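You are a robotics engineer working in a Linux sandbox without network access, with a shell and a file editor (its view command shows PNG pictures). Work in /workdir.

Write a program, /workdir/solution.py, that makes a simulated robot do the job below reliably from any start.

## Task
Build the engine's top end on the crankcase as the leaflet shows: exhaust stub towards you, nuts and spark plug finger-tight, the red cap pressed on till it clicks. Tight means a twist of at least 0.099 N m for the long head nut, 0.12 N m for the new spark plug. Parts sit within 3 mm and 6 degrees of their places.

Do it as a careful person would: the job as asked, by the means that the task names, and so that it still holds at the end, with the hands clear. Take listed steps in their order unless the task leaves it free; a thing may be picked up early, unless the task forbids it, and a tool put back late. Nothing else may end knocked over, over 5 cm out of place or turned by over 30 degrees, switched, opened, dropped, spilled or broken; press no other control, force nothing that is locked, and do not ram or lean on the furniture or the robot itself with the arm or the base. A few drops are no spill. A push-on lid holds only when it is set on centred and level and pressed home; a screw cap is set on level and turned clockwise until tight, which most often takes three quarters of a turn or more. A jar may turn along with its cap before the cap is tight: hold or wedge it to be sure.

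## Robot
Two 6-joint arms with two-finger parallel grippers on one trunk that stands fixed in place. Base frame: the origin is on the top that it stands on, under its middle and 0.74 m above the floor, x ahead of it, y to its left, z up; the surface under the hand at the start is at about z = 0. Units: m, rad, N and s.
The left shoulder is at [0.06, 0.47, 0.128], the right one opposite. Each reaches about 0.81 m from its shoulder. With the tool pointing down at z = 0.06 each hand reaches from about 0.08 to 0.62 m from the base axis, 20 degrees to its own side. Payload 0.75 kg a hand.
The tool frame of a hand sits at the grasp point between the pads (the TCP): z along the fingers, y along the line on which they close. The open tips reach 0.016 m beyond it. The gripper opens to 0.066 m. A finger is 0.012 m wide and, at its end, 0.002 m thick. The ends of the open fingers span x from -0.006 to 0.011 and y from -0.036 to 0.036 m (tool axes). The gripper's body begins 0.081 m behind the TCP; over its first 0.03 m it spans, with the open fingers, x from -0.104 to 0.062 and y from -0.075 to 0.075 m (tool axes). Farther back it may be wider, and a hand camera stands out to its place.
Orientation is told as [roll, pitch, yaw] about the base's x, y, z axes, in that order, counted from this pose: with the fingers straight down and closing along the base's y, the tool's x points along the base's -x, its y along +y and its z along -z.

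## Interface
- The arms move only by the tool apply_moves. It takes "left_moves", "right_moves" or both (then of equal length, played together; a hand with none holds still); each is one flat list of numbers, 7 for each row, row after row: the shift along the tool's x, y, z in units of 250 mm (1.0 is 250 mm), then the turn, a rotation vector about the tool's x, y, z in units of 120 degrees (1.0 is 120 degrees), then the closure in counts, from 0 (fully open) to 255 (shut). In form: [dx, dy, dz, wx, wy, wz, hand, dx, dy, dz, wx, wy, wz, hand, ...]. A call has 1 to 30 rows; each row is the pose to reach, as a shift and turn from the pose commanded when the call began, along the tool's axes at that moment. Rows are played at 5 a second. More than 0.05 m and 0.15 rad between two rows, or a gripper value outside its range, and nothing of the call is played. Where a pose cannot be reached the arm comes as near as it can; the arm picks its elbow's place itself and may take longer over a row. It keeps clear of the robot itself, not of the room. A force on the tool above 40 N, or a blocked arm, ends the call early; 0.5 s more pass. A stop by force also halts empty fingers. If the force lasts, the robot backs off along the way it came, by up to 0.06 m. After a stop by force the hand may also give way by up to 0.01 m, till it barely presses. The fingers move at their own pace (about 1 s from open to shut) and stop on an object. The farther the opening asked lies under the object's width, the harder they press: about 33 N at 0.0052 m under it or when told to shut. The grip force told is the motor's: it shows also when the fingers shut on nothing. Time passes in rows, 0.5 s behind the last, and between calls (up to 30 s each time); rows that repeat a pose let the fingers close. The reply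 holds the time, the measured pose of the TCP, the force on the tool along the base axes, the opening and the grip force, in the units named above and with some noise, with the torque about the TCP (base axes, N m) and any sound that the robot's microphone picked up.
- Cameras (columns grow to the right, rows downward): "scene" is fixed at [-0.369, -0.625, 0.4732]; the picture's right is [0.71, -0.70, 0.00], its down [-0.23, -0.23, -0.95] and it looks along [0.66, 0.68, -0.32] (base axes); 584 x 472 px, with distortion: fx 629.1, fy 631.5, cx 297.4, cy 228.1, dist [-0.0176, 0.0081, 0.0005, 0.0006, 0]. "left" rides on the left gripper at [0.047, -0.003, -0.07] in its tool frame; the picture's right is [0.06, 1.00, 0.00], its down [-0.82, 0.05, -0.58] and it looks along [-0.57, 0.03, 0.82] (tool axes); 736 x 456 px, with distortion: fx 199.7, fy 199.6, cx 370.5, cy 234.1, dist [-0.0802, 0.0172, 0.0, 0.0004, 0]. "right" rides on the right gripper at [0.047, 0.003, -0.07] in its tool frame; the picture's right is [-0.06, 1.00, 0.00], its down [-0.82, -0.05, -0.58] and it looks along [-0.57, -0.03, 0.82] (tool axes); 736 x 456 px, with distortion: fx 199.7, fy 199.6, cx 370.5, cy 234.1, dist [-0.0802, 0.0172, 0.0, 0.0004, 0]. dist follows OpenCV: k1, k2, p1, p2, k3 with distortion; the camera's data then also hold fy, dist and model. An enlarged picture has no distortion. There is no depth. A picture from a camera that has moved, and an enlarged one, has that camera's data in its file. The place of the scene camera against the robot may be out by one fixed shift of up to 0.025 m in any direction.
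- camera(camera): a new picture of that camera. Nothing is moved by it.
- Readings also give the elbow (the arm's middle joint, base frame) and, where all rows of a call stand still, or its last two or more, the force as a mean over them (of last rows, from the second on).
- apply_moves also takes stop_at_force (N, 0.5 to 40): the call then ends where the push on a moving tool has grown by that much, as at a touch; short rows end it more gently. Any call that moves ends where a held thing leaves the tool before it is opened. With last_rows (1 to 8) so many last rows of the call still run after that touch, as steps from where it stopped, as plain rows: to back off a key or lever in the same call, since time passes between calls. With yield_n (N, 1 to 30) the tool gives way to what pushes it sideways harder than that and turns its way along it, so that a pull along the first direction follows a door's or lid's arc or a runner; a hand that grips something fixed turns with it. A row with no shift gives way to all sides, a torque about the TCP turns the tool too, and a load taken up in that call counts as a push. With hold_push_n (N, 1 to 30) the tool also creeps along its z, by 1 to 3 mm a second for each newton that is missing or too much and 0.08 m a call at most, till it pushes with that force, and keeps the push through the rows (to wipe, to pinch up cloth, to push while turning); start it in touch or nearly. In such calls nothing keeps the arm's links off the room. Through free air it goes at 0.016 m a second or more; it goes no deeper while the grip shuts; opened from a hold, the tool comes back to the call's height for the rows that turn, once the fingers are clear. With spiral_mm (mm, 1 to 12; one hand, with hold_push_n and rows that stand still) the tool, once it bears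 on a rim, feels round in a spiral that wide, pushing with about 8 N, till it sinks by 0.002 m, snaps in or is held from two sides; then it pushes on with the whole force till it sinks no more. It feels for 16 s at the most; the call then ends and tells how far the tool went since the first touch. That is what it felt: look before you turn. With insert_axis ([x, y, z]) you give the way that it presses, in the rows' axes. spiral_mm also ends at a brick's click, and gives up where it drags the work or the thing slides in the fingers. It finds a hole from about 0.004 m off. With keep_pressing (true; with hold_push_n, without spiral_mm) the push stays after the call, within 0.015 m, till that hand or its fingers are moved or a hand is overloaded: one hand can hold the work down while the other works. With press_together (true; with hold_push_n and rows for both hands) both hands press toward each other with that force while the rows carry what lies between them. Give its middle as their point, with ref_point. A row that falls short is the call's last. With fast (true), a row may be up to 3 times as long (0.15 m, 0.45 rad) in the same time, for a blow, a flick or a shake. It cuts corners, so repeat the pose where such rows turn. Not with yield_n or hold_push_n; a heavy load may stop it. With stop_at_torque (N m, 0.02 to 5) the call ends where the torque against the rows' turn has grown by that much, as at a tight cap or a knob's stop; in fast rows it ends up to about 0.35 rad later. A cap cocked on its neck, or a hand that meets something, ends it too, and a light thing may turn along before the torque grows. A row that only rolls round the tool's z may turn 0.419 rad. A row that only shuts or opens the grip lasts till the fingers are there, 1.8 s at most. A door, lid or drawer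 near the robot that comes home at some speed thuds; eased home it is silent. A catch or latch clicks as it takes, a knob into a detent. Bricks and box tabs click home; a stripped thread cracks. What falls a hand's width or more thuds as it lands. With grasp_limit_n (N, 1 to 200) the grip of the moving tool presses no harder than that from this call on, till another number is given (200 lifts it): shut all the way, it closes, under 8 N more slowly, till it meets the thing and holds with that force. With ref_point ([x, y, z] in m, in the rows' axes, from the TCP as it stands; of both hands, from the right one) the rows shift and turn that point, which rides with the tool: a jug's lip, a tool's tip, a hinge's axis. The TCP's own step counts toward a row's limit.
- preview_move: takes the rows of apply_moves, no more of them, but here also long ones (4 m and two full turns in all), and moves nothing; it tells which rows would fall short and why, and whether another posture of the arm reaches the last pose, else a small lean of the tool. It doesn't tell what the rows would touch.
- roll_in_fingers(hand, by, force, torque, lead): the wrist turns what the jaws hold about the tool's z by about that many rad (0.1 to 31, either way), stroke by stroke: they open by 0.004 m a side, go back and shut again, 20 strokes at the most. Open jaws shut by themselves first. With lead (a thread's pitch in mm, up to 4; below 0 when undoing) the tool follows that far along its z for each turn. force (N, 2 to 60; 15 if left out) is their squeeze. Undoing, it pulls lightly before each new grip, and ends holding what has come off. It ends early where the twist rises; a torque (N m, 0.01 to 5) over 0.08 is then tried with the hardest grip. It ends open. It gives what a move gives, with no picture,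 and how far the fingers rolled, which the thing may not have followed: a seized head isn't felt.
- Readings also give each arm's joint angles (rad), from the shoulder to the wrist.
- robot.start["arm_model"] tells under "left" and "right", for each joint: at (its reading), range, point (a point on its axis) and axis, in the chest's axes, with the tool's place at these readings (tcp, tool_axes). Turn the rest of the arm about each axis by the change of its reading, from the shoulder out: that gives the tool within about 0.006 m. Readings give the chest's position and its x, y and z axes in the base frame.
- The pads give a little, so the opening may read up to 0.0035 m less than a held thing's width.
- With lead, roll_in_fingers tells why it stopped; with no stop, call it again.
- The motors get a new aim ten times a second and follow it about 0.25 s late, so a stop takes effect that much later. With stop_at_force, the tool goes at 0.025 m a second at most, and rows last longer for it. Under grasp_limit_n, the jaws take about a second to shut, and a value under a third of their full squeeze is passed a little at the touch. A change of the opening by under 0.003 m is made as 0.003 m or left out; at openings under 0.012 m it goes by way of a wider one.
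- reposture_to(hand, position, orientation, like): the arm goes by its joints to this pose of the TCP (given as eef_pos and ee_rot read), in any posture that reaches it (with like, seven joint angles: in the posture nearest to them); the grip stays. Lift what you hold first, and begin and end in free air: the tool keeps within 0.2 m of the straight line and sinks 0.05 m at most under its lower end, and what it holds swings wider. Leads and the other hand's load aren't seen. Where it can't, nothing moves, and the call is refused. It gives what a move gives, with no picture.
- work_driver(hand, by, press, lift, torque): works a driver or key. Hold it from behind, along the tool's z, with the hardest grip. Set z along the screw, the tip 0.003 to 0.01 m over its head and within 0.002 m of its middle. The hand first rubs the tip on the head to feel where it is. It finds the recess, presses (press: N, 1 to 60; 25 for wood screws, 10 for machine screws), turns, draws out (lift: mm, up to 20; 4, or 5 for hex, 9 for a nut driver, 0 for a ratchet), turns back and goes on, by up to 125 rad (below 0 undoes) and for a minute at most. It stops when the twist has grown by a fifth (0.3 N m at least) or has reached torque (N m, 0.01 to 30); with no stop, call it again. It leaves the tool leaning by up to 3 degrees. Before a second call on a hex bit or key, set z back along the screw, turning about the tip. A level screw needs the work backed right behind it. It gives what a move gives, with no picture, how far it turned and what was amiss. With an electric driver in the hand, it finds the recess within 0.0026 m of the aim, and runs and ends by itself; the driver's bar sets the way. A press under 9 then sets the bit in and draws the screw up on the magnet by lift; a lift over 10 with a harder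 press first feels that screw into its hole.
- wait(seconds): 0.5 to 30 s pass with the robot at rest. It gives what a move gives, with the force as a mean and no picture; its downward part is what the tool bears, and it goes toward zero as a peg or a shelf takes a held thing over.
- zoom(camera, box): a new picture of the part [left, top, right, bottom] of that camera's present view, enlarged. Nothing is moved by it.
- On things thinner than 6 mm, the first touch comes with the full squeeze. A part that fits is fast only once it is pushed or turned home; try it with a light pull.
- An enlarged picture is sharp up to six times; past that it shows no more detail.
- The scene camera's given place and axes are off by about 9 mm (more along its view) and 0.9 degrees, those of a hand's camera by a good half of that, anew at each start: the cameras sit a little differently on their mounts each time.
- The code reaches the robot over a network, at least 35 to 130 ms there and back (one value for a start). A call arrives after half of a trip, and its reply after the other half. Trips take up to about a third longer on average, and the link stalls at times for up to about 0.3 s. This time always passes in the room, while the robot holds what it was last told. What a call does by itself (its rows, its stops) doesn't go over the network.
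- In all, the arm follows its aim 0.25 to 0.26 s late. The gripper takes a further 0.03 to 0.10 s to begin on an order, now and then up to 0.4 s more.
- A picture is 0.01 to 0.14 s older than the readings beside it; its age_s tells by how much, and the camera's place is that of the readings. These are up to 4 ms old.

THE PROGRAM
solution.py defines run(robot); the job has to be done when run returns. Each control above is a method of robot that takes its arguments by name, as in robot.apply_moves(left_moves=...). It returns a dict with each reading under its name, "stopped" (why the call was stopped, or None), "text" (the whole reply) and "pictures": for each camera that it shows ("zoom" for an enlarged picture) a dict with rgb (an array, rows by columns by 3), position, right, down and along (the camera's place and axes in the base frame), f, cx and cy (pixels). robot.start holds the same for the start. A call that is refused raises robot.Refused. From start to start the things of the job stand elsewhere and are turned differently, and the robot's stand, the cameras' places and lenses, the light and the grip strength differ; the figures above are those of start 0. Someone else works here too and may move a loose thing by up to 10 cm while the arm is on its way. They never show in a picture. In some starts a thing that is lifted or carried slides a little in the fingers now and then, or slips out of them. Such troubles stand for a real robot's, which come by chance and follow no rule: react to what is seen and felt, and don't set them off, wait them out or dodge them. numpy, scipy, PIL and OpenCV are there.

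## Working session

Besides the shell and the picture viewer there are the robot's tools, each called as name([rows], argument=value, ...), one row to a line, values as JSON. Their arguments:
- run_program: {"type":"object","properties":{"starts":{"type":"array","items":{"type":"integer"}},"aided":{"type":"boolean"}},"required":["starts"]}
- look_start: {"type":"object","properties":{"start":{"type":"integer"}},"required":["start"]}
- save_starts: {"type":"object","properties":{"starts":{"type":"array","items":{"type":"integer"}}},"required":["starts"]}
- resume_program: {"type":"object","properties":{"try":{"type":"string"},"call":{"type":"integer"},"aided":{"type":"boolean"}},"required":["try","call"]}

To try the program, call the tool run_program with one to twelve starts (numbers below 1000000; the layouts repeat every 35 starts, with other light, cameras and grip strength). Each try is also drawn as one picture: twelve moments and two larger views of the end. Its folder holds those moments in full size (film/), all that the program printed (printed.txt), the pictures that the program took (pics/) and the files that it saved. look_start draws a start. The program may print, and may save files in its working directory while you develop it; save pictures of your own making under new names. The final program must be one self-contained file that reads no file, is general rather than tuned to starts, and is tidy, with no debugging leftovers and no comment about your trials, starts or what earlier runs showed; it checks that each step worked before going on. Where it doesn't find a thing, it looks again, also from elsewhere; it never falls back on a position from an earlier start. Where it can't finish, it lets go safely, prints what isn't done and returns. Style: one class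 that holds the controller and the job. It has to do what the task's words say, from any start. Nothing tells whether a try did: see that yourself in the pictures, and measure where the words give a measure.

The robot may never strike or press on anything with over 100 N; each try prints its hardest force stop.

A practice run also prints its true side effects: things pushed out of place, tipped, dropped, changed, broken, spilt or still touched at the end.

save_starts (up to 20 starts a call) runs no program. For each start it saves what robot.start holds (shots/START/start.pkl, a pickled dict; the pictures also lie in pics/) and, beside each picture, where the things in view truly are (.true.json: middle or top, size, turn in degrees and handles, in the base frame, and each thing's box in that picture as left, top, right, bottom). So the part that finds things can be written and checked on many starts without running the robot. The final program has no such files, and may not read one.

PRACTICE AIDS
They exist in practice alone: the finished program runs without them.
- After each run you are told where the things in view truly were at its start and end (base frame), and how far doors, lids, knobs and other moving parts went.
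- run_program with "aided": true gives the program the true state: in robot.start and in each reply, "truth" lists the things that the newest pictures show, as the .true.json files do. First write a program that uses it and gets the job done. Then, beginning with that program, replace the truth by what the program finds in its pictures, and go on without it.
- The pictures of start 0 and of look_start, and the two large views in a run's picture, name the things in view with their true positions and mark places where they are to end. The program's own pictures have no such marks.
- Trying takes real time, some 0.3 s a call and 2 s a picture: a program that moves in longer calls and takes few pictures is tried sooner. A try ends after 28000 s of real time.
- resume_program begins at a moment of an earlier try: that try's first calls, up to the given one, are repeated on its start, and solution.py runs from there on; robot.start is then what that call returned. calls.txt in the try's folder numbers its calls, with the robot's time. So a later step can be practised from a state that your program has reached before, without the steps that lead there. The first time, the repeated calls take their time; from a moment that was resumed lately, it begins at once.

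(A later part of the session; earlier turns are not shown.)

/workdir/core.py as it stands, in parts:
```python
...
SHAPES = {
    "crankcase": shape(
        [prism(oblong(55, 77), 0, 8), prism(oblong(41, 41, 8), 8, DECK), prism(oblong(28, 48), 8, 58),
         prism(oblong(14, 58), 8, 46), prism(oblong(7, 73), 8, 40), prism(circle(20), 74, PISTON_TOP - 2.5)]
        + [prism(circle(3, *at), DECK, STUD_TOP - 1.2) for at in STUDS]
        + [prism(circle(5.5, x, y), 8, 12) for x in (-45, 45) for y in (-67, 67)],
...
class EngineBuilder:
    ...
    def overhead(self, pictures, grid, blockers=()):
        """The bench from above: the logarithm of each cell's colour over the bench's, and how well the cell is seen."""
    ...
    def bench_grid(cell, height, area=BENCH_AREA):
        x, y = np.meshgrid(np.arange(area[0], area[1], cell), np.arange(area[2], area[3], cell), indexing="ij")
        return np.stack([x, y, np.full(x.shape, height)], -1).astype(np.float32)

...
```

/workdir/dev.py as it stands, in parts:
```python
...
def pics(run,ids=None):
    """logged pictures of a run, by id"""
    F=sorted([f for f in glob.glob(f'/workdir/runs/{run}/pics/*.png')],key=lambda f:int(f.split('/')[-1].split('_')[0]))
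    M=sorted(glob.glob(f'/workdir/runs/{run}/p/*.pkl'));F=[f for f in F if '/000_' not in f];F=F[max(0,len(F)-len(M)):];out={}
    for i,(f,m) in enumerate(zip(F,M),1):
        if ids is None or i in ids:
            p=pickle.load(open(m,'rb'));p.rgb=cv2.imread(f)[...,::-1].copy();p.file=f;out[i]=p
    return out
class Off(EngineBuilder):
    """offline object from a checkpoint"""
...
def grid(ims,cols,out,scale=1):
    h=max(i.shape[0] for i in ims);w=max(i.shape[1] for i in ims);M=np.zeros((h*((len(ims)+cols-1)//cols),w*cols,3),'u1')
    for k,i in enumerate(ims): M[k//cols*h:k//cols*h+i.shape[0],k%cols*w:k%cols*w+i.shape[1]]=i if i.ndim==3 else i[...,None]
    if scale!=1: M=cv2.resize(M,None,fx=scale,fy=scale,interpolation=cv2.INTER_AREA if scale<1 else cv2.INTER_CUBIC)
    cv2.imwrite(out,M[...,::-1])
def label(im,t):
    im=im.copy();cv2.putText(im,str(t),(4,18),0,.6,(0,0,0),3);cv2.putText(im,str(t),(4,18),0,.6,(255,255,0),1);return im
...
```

run_program(starts=[1,2,4,5,8,12,14,22,23,26,29,33])

```text
start 1: the program ran to its end; ended at 148 s after 103 calls; force stops 0; side effects: none; picture: runs/021_start1/film.png
truly, at the start (base frame, m): grey base gasket middle [0.207, 0.34, 0.016], turned -94.0 degrees; copper head gasket middle [0.391, 0.396, 0.016], turned -121.0 degrees; black cylinder barrel middle [0.374, 0.252, 0.035], turned -179.0 degrees; finned cylinder head middle [0.106, 0.041, 0.015], turned -88.0 degrees; hollow dowel middle [0.173, 0.039, 0.007], turned 158.0 degrees; thick washer middle [0.305, -0.052, 0.021], turned -87.0 degrees; hollow dowel middle [0.411, 0.043, 0.007], turned 113.0 degrees; thick washer middle [0.308, -0.096, 0.021], turned -87.0 degrees; hollow dowel middle [0.416, 0.072, 0.007], turned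 -134.0 degrees; thick washer middle [0.31, -0.14, 0.021], turned -87.0 degrees; hollow dowel middle [0.216, 0.119, 0.007], turned -67.0 degrees; thick washer middle [0.313, -0.184, 0.021], turned -87.0 degrees; long head nut middle [0.225, -0.278, 0.007], turned -103.0 degrees; long head nut middle [0.305, -0.247, 0.007], turned -85.0 degrees; long head nut middle [0.246, -0.105, 0.016], turned 106.0 degrees; long head nut middle [0.571, -0.106, 0.007], turned -101.0 degrees
truly, at the end (base frame, m): grey base gasket middle [0.207, 0.34, 0.016], turned -94.0 degrees; copper head gasket middle [0.391, 0.396, 0.016], turned -121.0 degrees; black cylinder barrel middle [0.374, 0.252, 0.035], turned -179.0 degrees; finned cylinder head middle [0.106, 0.041, 0.015], turned -88.0 degrees; hollow dowel middle [0.173, 0.039, 0.007], turned 158.0 degrees; thick washer middle [0.305, -0.052, 0.021], turned -87.0 degrees; hollow dowel middle [0.411, 0.043, 0.007], turned 113.0 degrees; thick washer middle [0.308, -0.096, 0.021], turned -87.0 degrees; hollow dowel middle [0.416, 0.072, 0.007], turned -134.0 degrees; thick washer middle [0.31, -0.14, 0.021], turned -87.0 degrees; hollow dowel middle [0.216, 0.119, 0.007], turned -67.0 degrees; thick washer middle [0.313, -0.184, 0.021], turned -87.0 degrees; long head nut middle [0.225, -0.278, 0.007], turned -103.0 degrees; long head nut middle [0.305, -0.247, 0.007], turned -85.0 degrees; long head nut middle [0.246, -0.105, 0.016], turned 106.0 degrees; long head nut middle [0.571, -0.106, 0.007], turned -101.0 degrees

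start 2: the program ran to its end; ended at 161 s after 103 calls; force stops 0; side effects: none; picture: runs/021_start2/film.png
truly, at the start (base frame, m): grey base gasket middle [0.242, 0.283, 0.016], turned -103.0 degrees; copper head gasket middle [0.431, 0.3, 0.016], turned -122.0 degrees; black cylinder barrel middle [0.405, 0.15, 0.035], turned -91.0 degrees; finned cylinder head middle [0.184, 0.169, 0.015], turned 81.0 degrees; hollow dowel middle [0.209, 0.036, 0.007], turned 163.0 degrees; thick washer middle [0.333, -0.17, 0.021], turned -80.0 degrees; hollow dowel middle [0.45, -0.243, 0.016], turned 91.0 degrees; thick washer middle [0.341, -0.213, 0.021], turned -80.0 degrees; thick washer middle [0.349, -0.256, 0.021], turned -80.0 degrees; hollow dowel middle [0.364, 0.076, 0.007], turned 157.0 degrees; thick washer middle [0.357, -0.3, 0.021], turned -80.0 degrees; long head nut middle [0.141, -0.055, 0.007], turned 96.0 degrees; long head nut middle [0.148, 0.023, 0.007], turned -53.0 degrees; long head nut middle [0.406, 0.019, 0.007], turned -21.0 degrees; long head nut middle [0.186, -0.143, 0.007], turned 96.0 degrees; new spark plug middle [0.385, -0.287, 0.019], turned -20.0 degrees
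truly, at the end (base frame, m): grey base gasket middle [0.242, 0.283, 0.016], turned -103.0 degrees; copper head gasket middle [0.431, 0.3, 0.016], turned -122.0 degrees; black cylinder barrel middle [0.405, 0.15, 0.035], turned -91.0 degrees; finned cylinder head middle [0.184, 0.169, 0.015], turned 81.0 degrees; hollow dowel middle [0.209, 0.036, 0.007], turned 163.0 degrees; thick washer middle [0.333, -0.17, 0.021], turned -80.0 degrees; hollow dowel middle [0.45, -0.243, 0.016], turned 91.0 degrees; thick washer middle [0.341, -0.213, 0.021], turned -80.0 degrees; hollow dowel middle [0.454, -0.202, 0.016], turned 147.0 degrees; hollow dowel middle [0.364, 0.076, 0.007], turned 157.0 degrees; long head nut middle [0.141, -0.055, 0.007], turned 96.0 degrees; long head nut middle [0.148, 0.023, 0.007], turned -53.0 degrees; long head nut middle [0.406, 0.019, 0.007], turned -21.0 degrees; long head nut middle [0.186, -0.143, 0.007], turned 96.0 degrees; red plug cap middle [0.355, -0.132, 0.014], turned 147.0 degrees; engine leaflet middle [0.608, -0.003, 0.133], turned -91.0 degrees

start 4: the program ran to its end; ended at 157 s after 103 calls; force stops 0; side effects: none; picture: runs/021_start4/film.png
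truly, at the start (base frame, m): grey base gasket middle [0.289, 0.362, 0.016], turned -89.0 degrees; copper head gasket middle [0.491, 0.389, 0.016], turned -74.0 degrees; black cylinder barrel middle [0.409, 0.26, 0.035], turned -82.0 degrees; finned cylinder head middle [0.25, 0.259, 0.015], turned -91.0 degrees; hollow dowel middle [0.241, -0.268, 0.007], turned -139.0 degrees; thick washer middle [0.251, -0.054, 0.021], turned -89.0 degrees; thick washer middle [0.251, -0.098, 0.021], turned -89.0 degrees; hollow dowel middle [0.408, -0.014, 0.007], turned -172.0 degrees; thick washer middle [0.252, -0.142, 0.021], turned -89.0 degrees; thick washer middle [0.253, -0.186, 0.021], turned -89.0 degrees; long head nut middle [0.119, 0.036, 0.007], turned -25.0 degrees; long head nut middle [0.435, 0.13, 0.007], turned 53.0 degrees; long head nut middle [0.35, -0.247, 0.007], turned -35.0 degrees; long head nut middle [0.184, 0.064, 0.007], turned 147.0 degrees; new spark plug middle [0.473, 0.056, 0.01], turned -26.0 degrees; red plug cap middle [0.331, 0.163, 0.013], turned 122.0 degrees
truly, at the end (base frame, m): grey base gasket middle [0.289, 0.362, 0.016], turned -89.0 degrees; copper head gasket middle [0.491, 0.389, 0.016], turned -74.0 degrees; black cylinder barrel middle [0.409, 0.26, 0.035], turned -82.0 degrees; finned cylinder head middle [0.25, 0.259, 0.015], turned -91.0 degrees; hollow dowel middle [0.241, -0.268, 0.007], turned -139.0 degrees; thick washer middle [0.251, -0.054, 0.021], turned -89.0 degrees; hollow dowel middle [0.536, -0.212, 0.007], turned -124.0 degrees; thick washer middle [0.251, -0.098, 0.021], turned -89.0 degrees; hollow dowel middle [0.408, -0.014, 0.007], turned -172.0 degrees; thick washer middle [0.252, -0.142,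 0.021], turned -89.0 degrees; hollow dowel middle [0.441, -0.102, 0.007], turned -12.0 degrees; thick washer middle [0.253, -0.186, 0.021], turned -89.0 degrees; long head nut middle [0.119, 0.036, 0.007], turned -25.0 degrees; long head nut middle [0.435, 0.13, 0.007], turned 53.0 degrees; long head nut middle [0.35, -0.247, 0.007], turned -35.0 degrees; long head nut middle [0.184, 0.064, 0.007], turned 147.0 degrees

start 5: the program ran to its end; ended at 155 s after 103 calls; force stops 0; side effects: none; picture: runs/021_start5/film.png
truly, at the start (base frame, m): grey base gasket middle [0.182, 0.284, 0.016], turned -107.0 degrees; copper head gasket middle [0.421, 0.228, 0.016], turned -111.0 degrees; black cylinder barrel middle [0.401, 0.103, 0.035], turned -105.0 degrees; finned cylinder head middle [0.187, 0.123, 0.015], turned -40.0 degrees; hollow dowel middle [0.16, -0.117, 0.007], turned 100.0 degrees; thick washer middle [0.308, -0.162, 0.021], turned -90.0 degrees; hollow dowel middle [0.367, -0.105, 0.007], turned 53.0 degrees; thick washer middle [0.308, -0.206, 0.021], turned -90.0 degrees; hollow dowel middle [0.17, -0.362, 0.007], turned -39.0 degrees; thick washer middle [0.308, -0.25, 0.021], turned -90.0 degrees; hollow dowel middle [0.129, -0.036, 0.007], turned 0.0 degrees; thick washer middle [0.308, -0.294, 0.021], turned -90.0 degrees; long head nut middle [0.238, -0.277, 0.016], turned -179.0 degrees; long head nut middle [0.279, 0.129, 0.007], turned 102.0 degrees; long head nut middle [0.327, -0.384, 0.007], turned 30.0 degrees; long head nut middle [0.539, -0.242, 0.007], turned 87.0 degrees
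truly, at the end (base frame, m): grey base gasket middle [0.182, 0.284, 0.016], turned -107.0 degrees; copper head gasket middle [0.421, 0.228, 0.016], turned -111.0 degrees; black cylinder barrel middle [0.401, 0.103, 0.035], turned -105.0 degrees; finned cylinder head middle [0.187, 0.123, 0.015], turned -40.0 degrees; thick washer middle [0.308, -0.162, 0.021], turned -90.0 degrees; hollow dowel middle [0.367, -0.105, 0.007], turned 53.0 degrees; thick washer middle [0.308, -0.206, 0.021], turned -90.0 degrees; hollow dowel middle [0.17, -0.362, 0.007], turned -39.0 degrees; thick washer middle [0.308, -0.25, 0.021], turned -90.0 degrees; hollow dowel middle [0.129, -0.036, 0.007], turned 0.0 degrees; thick washer middle [0.308, -0.294, 0.021], turned -90.0 degrees; long head nut middle [0.238, -0.277, 0.016], turned -179.0 degrees; long head nut middle [0.279, 0.129, 0.007], turned 102.0 degrees; long head nut middle [0.539, -0.242, 0.007], turned 87.0 degrees; new spark plug middle [0.489, 0.09, 0.01], turned 42.0 degrees; red plug cap middle [0.106, -0.163, 0.01], turned -102.0 degrees

start 8: the program ran to its end; ended at 151 s after 103 calls; force stops 0; side effects: none; picture: runs/021_start8/film.png
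truly, at the start (base frame, m): grey base gasket middle [0.146, 0.329, 0.016], turned -105.0 degrees; copper head gasket middle [0.366, 0.357, 0.016], turned -73.0 degrees; black cylinder barrel middle [0.331, 0.209, 0.035], turned -7.0 degrees; finned cylinder head middle [0.053, 0.193, 0.015], turned 77.0 degrees; hollow dowel middle [0.414, -0.154, 0.007], turned -172.0 degrees; thick washer middle [0.258, -0.112, 0.021], turned -90.0 degrees; hollow dowel middle [0.448, -0.191, 0.007], turned 126.0 degrees; thick washer middle [0.258, -0.156, 0.021], turned -90.0 degrees; hollow dowel middle [0.511, -0.178, 0.007], turned -116.0 degrees; thick washer middle [0.258, -0.2, 0.021], turned -90.0 degrees; hollow dowel middle [0.143, -0.236, 0.007], turned -151.0 degrees; thick washer middle [0.258, -0.244, 0.021], turned -90.0 degrees; long head nut middle [0.343, 0.036, 0.007], turned -97.0 degrees; long head nut middle [0.31, -0.31, 0.007], turned 65.0 degrees; long head nut middle [0.4, -0.24, 0.011], turned 0.0 degrees; long head nut middle [0.396, -0.029, 0.007], turned -115.0 degrees
truly, at the end (base frame, m): grey base gasket middle [0.146, 0.329, 0.016], turned -105.0 degrees; copper head gasket middle [0.366, 0.357, 0.016], turned -73.0 degrees; black cylinder barrel middle [0.331, 0.209, 0.035], turned -7.0 degrees; finned cylinder head middle [0.053, 0.193, 0.015], turned 77.0 degrees; hollow dowel middle [0.414, -0.154, 0.007], turned -172.0 degrees; thick washer middle [0.258, -0.112, 0.021], turned -90.0 degrees; hollow dowel middle [0.448, -0.191, 0.007], turned 126.0 degrees; thick washer middle [0.258, -0.156, 0.021], turned -90.0 degrees; hollow dowel middle [0.511, -0.178, 0.007], turned -116.0 degrees; thick washer middle [0.258, -0.2, 0.021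], turned -90.0 degrees; hollow dowel middle [0.143, -0.236, 0.007], turned -151.0 degrees; thick washer middle [0.258, -0.244, 0.021], turned -90.0 degrees; long head nut middle [0.343, 0.036, 0.007], turned -97.0 degrees; long head nut middle [0.31, -0.31, 0.007], turned 65.0 degrees; long head nut middle [0.4, -0.24, 0.011], turned 0.0 degrees; long head nut middle [0.396, -0.029, 0.007], turned -115.0 degrees

start 12: the program ran to its end; ended at 152 s after 103 calls; force stops 0; side effects: none; picture: runs/021_start12/film.png
truly, at the start (base frame, m): grey base gasket middle [0.188, 0.284, 0.016], turned -91.0 degrees; copper head gasket middle [0.398, 0.297, 0.016], turned -73.0 degrees; black cylinder barrel middle [0.342, 0.065, 0.035], turned 45.0 degrees; finned cylinder head middle [0.339, 0.19, 0.015], turned -91.0 degrees; thick washer middle [0.258, -0.162, 0.021], turned -90.0 degrees; hollow dowel middle [0.102, -0.02, 0.007], turned -177.0 degrees; thick washer middle [0.258, -0.206, 0.021], turned -90.0 degrees; thick washer middle [0.258, -0.25, 0.021], turned -90.0 degrees; thick washer middle [0.258, -0.294, 0.021], turned -90.0 degrees; long head nut middle [0.436, 0.011, 0.007], turned -113.0 degrees; long head nut middle [0.207, -0.311, 0.016], turned -62.0 degrees; long head nut middle [0.135, -0.26, 0.007], turned -91.0 degrees; long head nut middle [0.447, -0.258, 0.007], turned 5.0 degrees; new spark plug middle [0.172, -0.113, 0.013], turned 123.0 degrees; red plug cap middle [0.365, -0.06, 0.01], turned -165.0 degrees; wooden peg board middle [0.288, -0.228, 0.012], turned -90.0 degrees
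truly, at the end (base frame, m): grey base gasket middle [0.188, 0.284, 0.016], turned -91.0 degrees; copper head gasket middle [0.398, 0.297, 0.016], turned -73.0 degrees; black cylinder barrel middle [0.342, 0.065, 0.035], turned 45.0 degrees; finned cylinder head middle [0.339, 0.19, 0.015], turned -91.0 degrees; thick washer middle [0.258, -0.162, 0.021], turned -90.0 degrees; thick washer middle [0.258, -0.206, 0.021], turned -90.0 degrees; thick washer middle [0.258, -0.25, 0.021], turned -90.0 degrees; thick washer middle [0.258, -0.294, 0.021], turned -90.0 degrees; long head nut middle [0.436, 0.011, 0.007], turned -113.0 degrees; long head nut middle [0.207, -0.311, 0.016], turned -62.0 degrees; long head nut middle [0.135, -0.26, 0.007], turned -91.0 degrees; long head nut middle [0.447, -0.258, 0.007], turned 5.0 degrees; new spark plug middle [0.172, -0.113, 0.013], turned 123.0 degrees; red plug cap middle [0.365, -0.06, 0.01], turned -165.0 degrees; engine leaflet middle [0.564, -0.01, 0.133], turned -90.0 degrees; bowl screw middle [0.248, 0.636, 0.028], turned -90.0 degrees

start 14: the program ran to its end; ended at 151 s after 103 calls; force stops 0; side effects: none; picture: runs/021_start14/film.png
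truly, at the start (base frame, m): grey base gasket middle [0.129, 0.285, 0.016], turned -94.0 degrees; copper head gasket middle [0.414, 0.33, 0.016], turned -85.0 degrees; black cylinder barrel middle [0.355, 0.189, 0.035], turned 128.0 degrees; finned cylinder head middle [0.352, 0.054, 0.015], turned -71.0 degrees; hollow dowel middle [0.098, -0.081, 0.007], turned 147.0 degrees; thick washer middle [0.258, -0.112, 0.021], turned -90.0 degrees; hollow dowel middle [0.256, 0.188, 0.007], turned 44.0 degrees; thick washer middle [0.258, -0.156, 0.021], turned -90.0 degrees; hollow dowel middle [0.18, 0.086, 0.005], turned 72.0 degrees; thick washer middle [0.258, -0.2, 0.021], turned -90.0 degrees; hollow dowel middle [0.137, -0.176, 0.007], turned -65.0 degrees; thick washer middle [0.258, -0.244, 0.021], turned -90.0 degrees; long head nut middle [0.26, -0.341, 0.007], turned 94.0 degrees; long head nut middle [0.147, 0.053, 0.007], turned 131.0 degrees; long head nut middle [0.361, -0.326, 0.007], turned -89.0 degrees; long head nut middle [0.108, -0.318, 0.007], turned 64.0 degrees
truly, at the end (base frame, m): grey base gasket middle [0.129, 0.285, 0.016], turned -94.0 degrees; copper head gasket middle [0.414, 0.33, 0.016], turned -85.0 degrees; black cylinder barrel middle [0.355, 0.189, 0.035], turned 128.0 degrees; finned cylinder head middle [0.352, 0.054, 0.015], turned -71.0 degrees; hollow dowel middle [0.098, -0.081, 0.007], turned 147.0 degrees; thick washer middle [0.258, -0.112, 0.021], turned -90.0 degrees; hollow dowel middle [0.256, 0.188, 0.007], turned 44.0 degrees; thick washer middle [0.258, -0.156, 0.021], turned -90.0 degrees; hollow dowel middle [0.18, 0.086, 0.005], turned 72.0 degrees; thick washer middle [0.258, -0.2, 0.021], turned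 -90.0 degrees; hollow dowel middle [0.137, -0.176, 0.007], turned -65.0 degrees; thick washer middle [0.258, -0.244, 0.021], turned -90.0 degrees; long head nut middle [0.26, -0.341, 0.007], turned 94.0 degrees; long head nut middle [0.147, 0.053, 0.007], turned 131.0 degrees; long head nut middle [0.361, -0.326, 0.007], turned -89.0 degrees; long head nut middle [0.108, -0.318, 0.007], turned 64.0 degrees

start 22: the program ran to its end; ended at 149 s after 103 calls; force stops 0; side effects: none; picture: runs/021_start22/film.png
truly, at the start (base frame, m): grey base gasket middle [0.131, 0.273, 0.016], turned -78.0 degrees; copper head gasket middle [0.377, 0.328, 0.016], turned -70.0 degrees; black cylinder barrel middle [0.375, 0.056, 0.035], turned 78.0 degrees; finned cylinder head middle [0.277, 0.195, 0.015], turned 6.0 degrees; hollow dowel middle [0.187, 0.138, 0.007], turned 136.0 degrees; thick washer middle [0.258, -0.112, 0.021], turned -90.0 degrees; hollow dowel middle [0.028, -0.213, 0.007], turned 64.0 degrees; thick washer middle [0.258, -0.156, 0.021], turned -90.0 degrees; hollow dowel middle [0.347, -0.019, 0.007], turned 41.0 degrees; thick washer middle [0.258, -0.2, 0.021], turned -90.0 degrees; hollow dowel middle [0.442, -0.027, 0.007], turned 167.0 degrees; thick washer middle [0.258, -0.244, 0.021], turned -90.0 degrees; long head nut middle [0.068, 0.05, 0.007], turned 57.0 degrees; long head nut middle [0.406, -0.059, 0.007], turned 176.0 degrees; long head nut middle [0.287, -0.333, 0.007], turned -161.0 degrees; long head nut middle [0.155, 0.049, 0.007], turned -107.0 degrees
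truly, at the end (base frame, m): grey base gasket middle [0.131, 0.273, 0.016], turned -78.0 degrees; copper head gasket middle [0.377, 0.328, 0.016], turned -70.0 degrees; black cylinder barrel middle [0.375, 0.056, 0.035], turned 78.0 degrees; finned cylinder head middle [0.277, 0.195, 0.015], turned 6.0 degrees; hollow dowel middle [0.187, 0.138, 0.007], turned 136.0 degrees; thick washer middle [0.258, -0.112, 0.021], turned -90.0 degrees; hollow dowel middle [0.028, -0.213, 0.007], turned 64.0 degrees; thick washer middle [0.258, -0.156, 0.021], turned -90.0 degrees; hollow dowel middle [0.347, -0.019, 0.007], turned 41.0 degrees; thick washer middle [0.258, -0.2, 0.021], turned -90.0 degrees; hollow dowel middle [0.442, -0.027, 0.007], turned 167.0 degrees; thick washer middle [0.258, -0.244, 0.021], turned -90.0 degrees; long head nut middle [0.068, 0.05, 0.007], turned 57.0 degrees; long head nut middle [0.406, -0.059, 0.007], turned 176.0 degrees; long head nut middle [0.287, -0.333, 0.007], turned -161.0 degrees; long head nut middle [0.155, 0.049, 0.007], turned -107.0 degrees

start 23: the program ran to its end; ended at 163 s after 104 calls; force stops 0; side effects: none; picture: runs/021_start23/film.png
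truly, at the start (base frame, m): grey base gasket middle [0.302, 0.388, 0.016], turned -108.0 degrees; copper head gasket middle [0.416, 0.396, 0.016], turned -101.0 degrees; black cylinder barrel middle [0.375, 0.246, 0.035], turned -107.0 degrees; finned cylinder head middle [0.173, 0.187, 0.015], turned -32.0 degrees; hollow dowel middle [0.195, 0.067, 0.007], turned -20.0 degrees; thick washer middle [0.308, -0.062, 0.021], turned -90.0 degrees; hollow dowel middle [0.148, -0.054, 0.007], turned 64.0 degrees; thick washer middle [0.308, -0.106, 0.021], turned -90.0 degrees; hollow dowel middle [0.134, 0.073, 0.007], turned -38.0 degrees; thick washer middle [0.308, -0.15, 0.021], turned -90.0 degrees; hollow dowel middle [0.206, -0.034, 0.007], turned 14.0 degrees; thick washer middle [0.308, -0.194, 0.021], turned -90.0 degrees; long head nut middle [0.399, -0.257, 0.007], turned -126.0 degrees; long head nut middle [0.437, -0.151, 0.016], turned 8.0 degrees; long head nut middle [0.108, -0.036, 0.007], turned 56.0 degrees; long head nut middle [0.599, -0.145, 0.007], turned -129.0 degrees
truly, at the end (base frame, m): grey base gasket middle [0.302, 0.388, 0.016], turned -108.0 degrees; copper head gasket middle [0.416, 0.396, 0.016], turned -101.0 degrees; black cylinder barrel middle [0.375, 0.246, 0.035], turned -107.0 degrees; finned cylinder head middle [0.173, 0.187, 0.015], turned -32.0 degrees; hollow dowel middle [0.195, 0.067, 0.007], turned -20.0 degrees; thick washer middle [0.308, -0.062, 0.021], turned -90.0 degrees; hollow dowel middle [0.148, -0.054, 0.007], turned 64.0 degrees; thick washer middle [0.308, -0.106, 0.021], turned -90.0 degrees; hollow dowel middle [0.134, 0.073, 0.007], turned -38.0 degrees; thick washer middle [0.308, -0.15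, 0.021], turned -90.0 degrees; hollow dowel middle [0.206, -0.034, 0.007], turned 14.0 degrees; thick washer middle [0.308, -0.194, 0.021], turned -90.0 degrees; long head nut middle [0.399, -0.257, 0.007], turned -126.0 degrees; long head nut middle [0.437, -0.151, 0.016], turned 8.0 degrees; long head nut middle [0.108, -0.036, 0.007], turned 56.0 degrees; long head nut middle [0.599, -0.145, 0.007], turned -129.0 degrees

start 26: the program ran to its end; ended at 149 s after 103 calls; force stops 0; side effects: none; picture: runs/021_start26/film.png
truly, at the start (base frame, m): grey base gasket middle [0.289, 0.526, 0.016], turned -57.0 degrees; copper head gasket middle [0.406, 0.529, 0.016], turned -85.0 degrees; black cylinder barrel middle [0.419, 0.343, 0.035], turned 139.0 degrees; finned cylinder head middle [0.193, 0.341, 0.015], turned 58.0 degrees; hollow dowel middle [0.222, 0.184, 0.005], turned -90.0 degrees; thick washer middle [0.308, 0.038, 0.021], turned -90.0 degrees; hollow dowel middle [0.186, -0.036, 0.007], turned -133.0 degrees; thick washer middle [0.308, -0.006, 0.021], turned -90.0 degrees; hollow dowel middle [0.518, -0.112, 0.007], turned 149.0 degrees; thick washer middle [0.308, -0.05, 0.021], turned -90.0 degrees; hollow dowel middle [0.191, 0.107, 0.007], turned -64.0 degrees; thick washer middle [0.308, -0.094, 0.021], turned -90.0 degrees; long head nut middle [0.354, -0.124, 0.011], turned -90.0 degrees; long head nut middle [0.484, -0.026, 0.007], turned 109.0 degrees; long head nut middle [0.272, -0.188, 0.007], turned 157.0 degrees; long head nut middle [0.097, -0.073, 0.007], turned -58.0 degrees
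truly, at the end (base frame, m): grey base gasket middle [0.289, 0.526, 0.016], turned -57.0 degrees; copper head gasket middle [0.406, 0.529, 0.016], turned -85.0 degrees; black cylinder barrel middle [0.419, 0.343, 0.035], turned 139.0 degrees; finned cylinder head middle [0.193, 0.341, 0.015], turned 58.0 degrees; hollow dowel middle [0.222, 0.184, 0.005], turned -90.0 degrees; thick washer middle [0.308, 0.038, 0.021], turned -90.0 degrees; hollow dowel middle [0.186, -0.036, 0.007], turned -133.0 degrees; thick washer middle [0.308, -0.006, 0.021], turned -90.0 degrees; hollow dowel middle [0.518, -0.112, 0.007], turned 149.0 degrees; thick washer middle [0.308, -0.05, 0.021], turned -90.0 degrees; hollow dowel middle [0.191, 0.107, 0.007], turned -64.0 degrees; thick washer middle [0.308, -0.094, 0.021], turned -90.0 degrees; long head nut middle [0.354, -0.124, 0.011], turned -90.0 degrees; long head nut middle [0.484, -0.026, 0.007], turned 109.0 degrees; long head nut middle [0.272, -0.188, 0.007], turned 157.0 degrees; long head nut middle [0.097, -0.073, 0.007], turned -58.0 degrees

start 29: the program ran to its end; ended at 155 s after 105 calls; force stops 0; side effects: none; picture: runs/021_start29/film.png
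truly, at the start (base frame, m): grey base gasket middle [0.206, 0.263, 0.016], turned -118.0 degrees; copper head gasket middle [0.326, 0.267, 0.016], turned -80.0 degrees; black cylinder barrel middle [0.533, 0.415, 0.035], turned -156.0 degrees; finned cylinder head middle [0.104, 0.047, 0.015], turned -92.0 degrees; hollow dowel middle [0.207, -0.122, 0.007], turned -133.0 degrees; thick washer middle [0.308, -0.062, 0.021], turned -90.0 degrees; hollow dowel middle [0.447, 0.173, 0.007], turned -175.0 degrees; thick washer middle [0.308, -0.106, 0.021], turned -90.0 degrees; hollow dowel middle [0.346, -0.116, 0.016], turned 53.0 degrees; thick washer middle [0.308, -0.15, 0.021], turned -90.0 degrees; hollow dowel middle [0.15, -0.18, 0.007], turned 155.0 degrees; thick washer middle [0.308, -0.194, 0.021], turned -90.0 degrees; long head nut middle [0.45, -0.17, 0.011], turned 4.0 degrees; long head nut middle [0.388, 0.049, 0.007], turned 134.0 degrees; long head nut middle [0.444, 0.044, 0.007], turned 98.0 degrees; long head nut middle [0.198, 0.0, 0.007], turned -75.0 degrees
truly, at the end (base frame, m): grey base gasket middle [0.206, 0.263, 0.016], turned -118.0 degrees; copper head gasket middle [0.326, 0.267, 0.016], turned -80.0 degrees; black cylinder barrel middle [0.533, 0.415, 0.035], turned -156.0 degrees; finned cylinder head middle [0.104, 0.047, 0.015], turned -92.0 degrees; hollow dowel middle [0.207, -0.122, 0.007], turned -133.0 degrees; thick washer middle [0.308, -0.062, 0.021], turned -90.0 degrees; hollow dowel middle [0.447, 0.173, 0.007], turned -175.0 degrees; thick washer middle [0.308, -0.106, 0.021], turned -90.0 degrees; hollow dowel middle [0.346, -0.116, 0.016], turned 53.0 degrees; thick washer middle [0.308, -0.15, 0.021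], turned -90.0 degrees; hollow dowel middle [0.15, -0.18, 0.007], turned 155.0 degrees; thick washer middle [0.308, -0.194, 0.021], turned -90.0 degrees; long head nut middle [0.45, -0.17, 0.011], turned 4.0 degrees; long head nut middle [0.388, 0.049, 0.007], turned 134.0 degrees; long head nut middle [0.444, 0.044, 0.007], turned 98.0 degrees; long head nut middle [0.198, 0.0, 0.007], turned -75.0 degrees

start 33: the program ran to its end; ended at 157 s after 103 calls; force stops 0; side effects: none; picture: runs/021_start33/film.png
truly, at the start (base frame, m): grey base gasket middle [0.148, 0.22, 0.016], turned -67.0 degrees; copper head gasket middle [0.388, 0.331, 0.016], turned -121.0 degrees; black cylinder barrel middle [0.331, 0.193, 0.035], turned -108.0 degrees; finned cylinder head middle [0.383, 0.068, 0.015], turned -164.0 degrees; hollow dowel middle [0.075, -0.032, 0.007], turned -21.0 degrees; thick washer middle [0.264, -0.15, 0.021], turned -86.0 degrees; hollow dowel middle [0.317, -0.098, 0.007], turned 70.0 degrees; thick washer middle [0.266, -0.194, 0.021], turned -86.0 degrees; hollow dowel middle [0.364, -0.199, 0.016], turned -117.0 degrees; thick washer middle [0.269, -0.238, 0.021], turned -86.0 degrees; hollow dowel middle [0.344, -0.038, 0.007], turned -137.0 degrees; thick washer middle [0.272, -0.282, 0.021], turned -86.0 degrees; long head nut middle [0.128, 0.044, 0.007], turned 126.0 degrees; long head nut middle [0.027, -0.206, 0.007], turned 174.0 degrees; long head nut middle [0.112, -0.047, 0.007], turned -177.0 degrees; long head nut middle [0.08, -0.141, 0.007], turned -32.0 degrees
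truly, at the end (base frame, m): grey base gasket middle [0.148, 0.22, 0.016], turned -67.0 degrees; copper head gasket middle [0.388, 0.331, 0.016], turned -121.0 degrees; black cylinder barrel middle [0.331, 0.193, 0.035], turned -108.0 degrees; finned cylinder head middle [0.383, 0.068, 0.015], turned -164.0 degrees; hollow dowel middle [0.075, -0.032, 0.007], turned -21.0 degrees; thick washer middle [0.264, -0.15, 0.021], turned -86.0 degrees; hollow dowel middle [0.317, -0.098, 0.007], turned 70.0 degrees; thick washer middle [0.266, -0.194, 0.021], turned -86.0 degrees; hollow dowel middle [0.364, -0.199, 0.016], turned -117.0 degrees; thick washer middle [0.269, -0.238, 0.021], turned -86.0 degrees; hollow dowel middle [0.344, -0.038, 0.007], turned -137.0 degrees; thick washer middle [0.272, -0.282, 0.021], turned -86.0 degrees; long head nut middle [0.128, 0.044, 0.007], turned 126.0 degrees; long head nut middle [0.027, -0.206, 0.007], turned 174.0 degrees; long head nut middle [0.112, -0.047, 0.007], turned -177.0 degrees; long head nut middle [0.08, -0.141, 0.007], turned -32.0 degrees
```

```bash
cd /workdir
for s in 1 2 4 5 8 12 14 22 23 26 29 33; do echo $s $(grep -h "engine\|Trace\|leaflet" runs/021_start$s/log.txt | cut -d']' -f2- | tr '\n' ' ') $(grep calib runs/021_start$s/log.txt | sed -n 3p | cut -c1-50); done; cat > an25.py <<'E'
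from dev import *
import sys
def insp(s):
    run=f'021_start{s}';b=Off(run,'calib');P=pics(run,range(31,60));
    for t in b.things: t.shape=SHAPES[t.kind]
    return b,list(P.values())
if __name__=='__main__':
  ims=[]
  for s in sys.argv[1:]:
    b,P=insp(s);g=b.bench_grid(.001,.006);t=time.time();c,w=b.overhead(P,g,b.things);print(len(P),time.time()-t)
    im=np.clip(np.exp(c)*[70,110,90],0,255).astype('u1')*(w>1e-4)[...,None];ims.append(label(im[::-1,::-1].astype('u1'),s))
  grid(ims,1,'v/a.png')
E
python an25.py 26 2
```

```text
1 leaflet match 0.56 [0.568 0.194] engine 0.46001015660406247 [0.2976 0.0711 0. ] 0.0038839076260551906 [64 118s cpu16 p30] calib 561 3784 0.00118 0.89 pl
2 leaflet match 0.48 [ 0.62 -0.004] engine 0.4848407099781184 [ 0.3073 -0.0302 0. ] 0.00020633450104659312 [64 160s cpu18 p30] calib 610 4912 0.00089 0.93 pl
4 leaflet match 0.5 [0.614 0.096] engine 0.5167882686342963 [0.2956 0.0732 0. ] 0.0085798801492777 [64 160s cpu18 p30] calib 606 4622 0.00116 0.91 pl
5 leaflet match 0.46 [0.626 0.018] engine 0.4672385142083932 [ 0.2988 -0.0325 0. ] -0.014050312933389038 [64 186s cpu17 p30] calib 602 4737 0.00092 0.93 pl
8 leaflet match 0.55 [0.582 0.078] engine 0.48150288862376345 [0.2496 0.0226 0. ] 0.0030464066722489997 [64 174s cpu16 p30] calib 544 3680 0.00109 0.9 pla
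12 leaflet match 0.55 [ 0.566 -0.008] engine 0.4503052512528407 [ 0.2469 -0.0294 0. ] 0.006106559376967739 [64 174s cpu16 p30] calib 553 3847 0.00127 0.89 pl
14 leaflet match 0.57 [ 0.558 -0.02 ] engine 0.4557751698929385 [0.2461 0.0221 0. ] 0.008184294936529108 [64 178s cpu17 p30] calib 564 4167 0.00094 0.94 pl
22 leaflet match 0.55 [0.578 0.064] engine 0.46617850263211785 [0.2471 0.0166 0. ] -0.004988314914797515 [64 182s cpu17 p30] calib 572 4376 0.00096 0.91 pl
23 leaflet match 0.5 [0.612 0.106] engine 0.46646651168821207 [0.2925 0.0683 0. ] -0.004925251176799515 [64 182s cpu17 p30] calib 605 4784 0.00094 0.92 pl
26 leaflet match 0.42 [0.63 0.228] engine 0.46746362148859166 [0.2957 0.1722 0. ] 0.002693699213956474 [64 147s cpu18 p30] calib 551 4269 0.0013 0.89 pla
29 leaflet match 0.48 [0.618 0.104] engine 0.50249516912952 [0.2941 0.0753 0. ] 0.015896652640239435 [64 186s cpu17 p30] calib 605 4575 0.00093 0.93 pl
33 leaflet match 0.56 [0.57 0.04] engine 0.51225420022712 [0.2511 0.0207 0. ] -0.000439012198814524 [64 179s cpu17 p30] calib 576 4458 0.00087 0.92 pl
17 2.7471730709075928
17 2.7749085426330566
```

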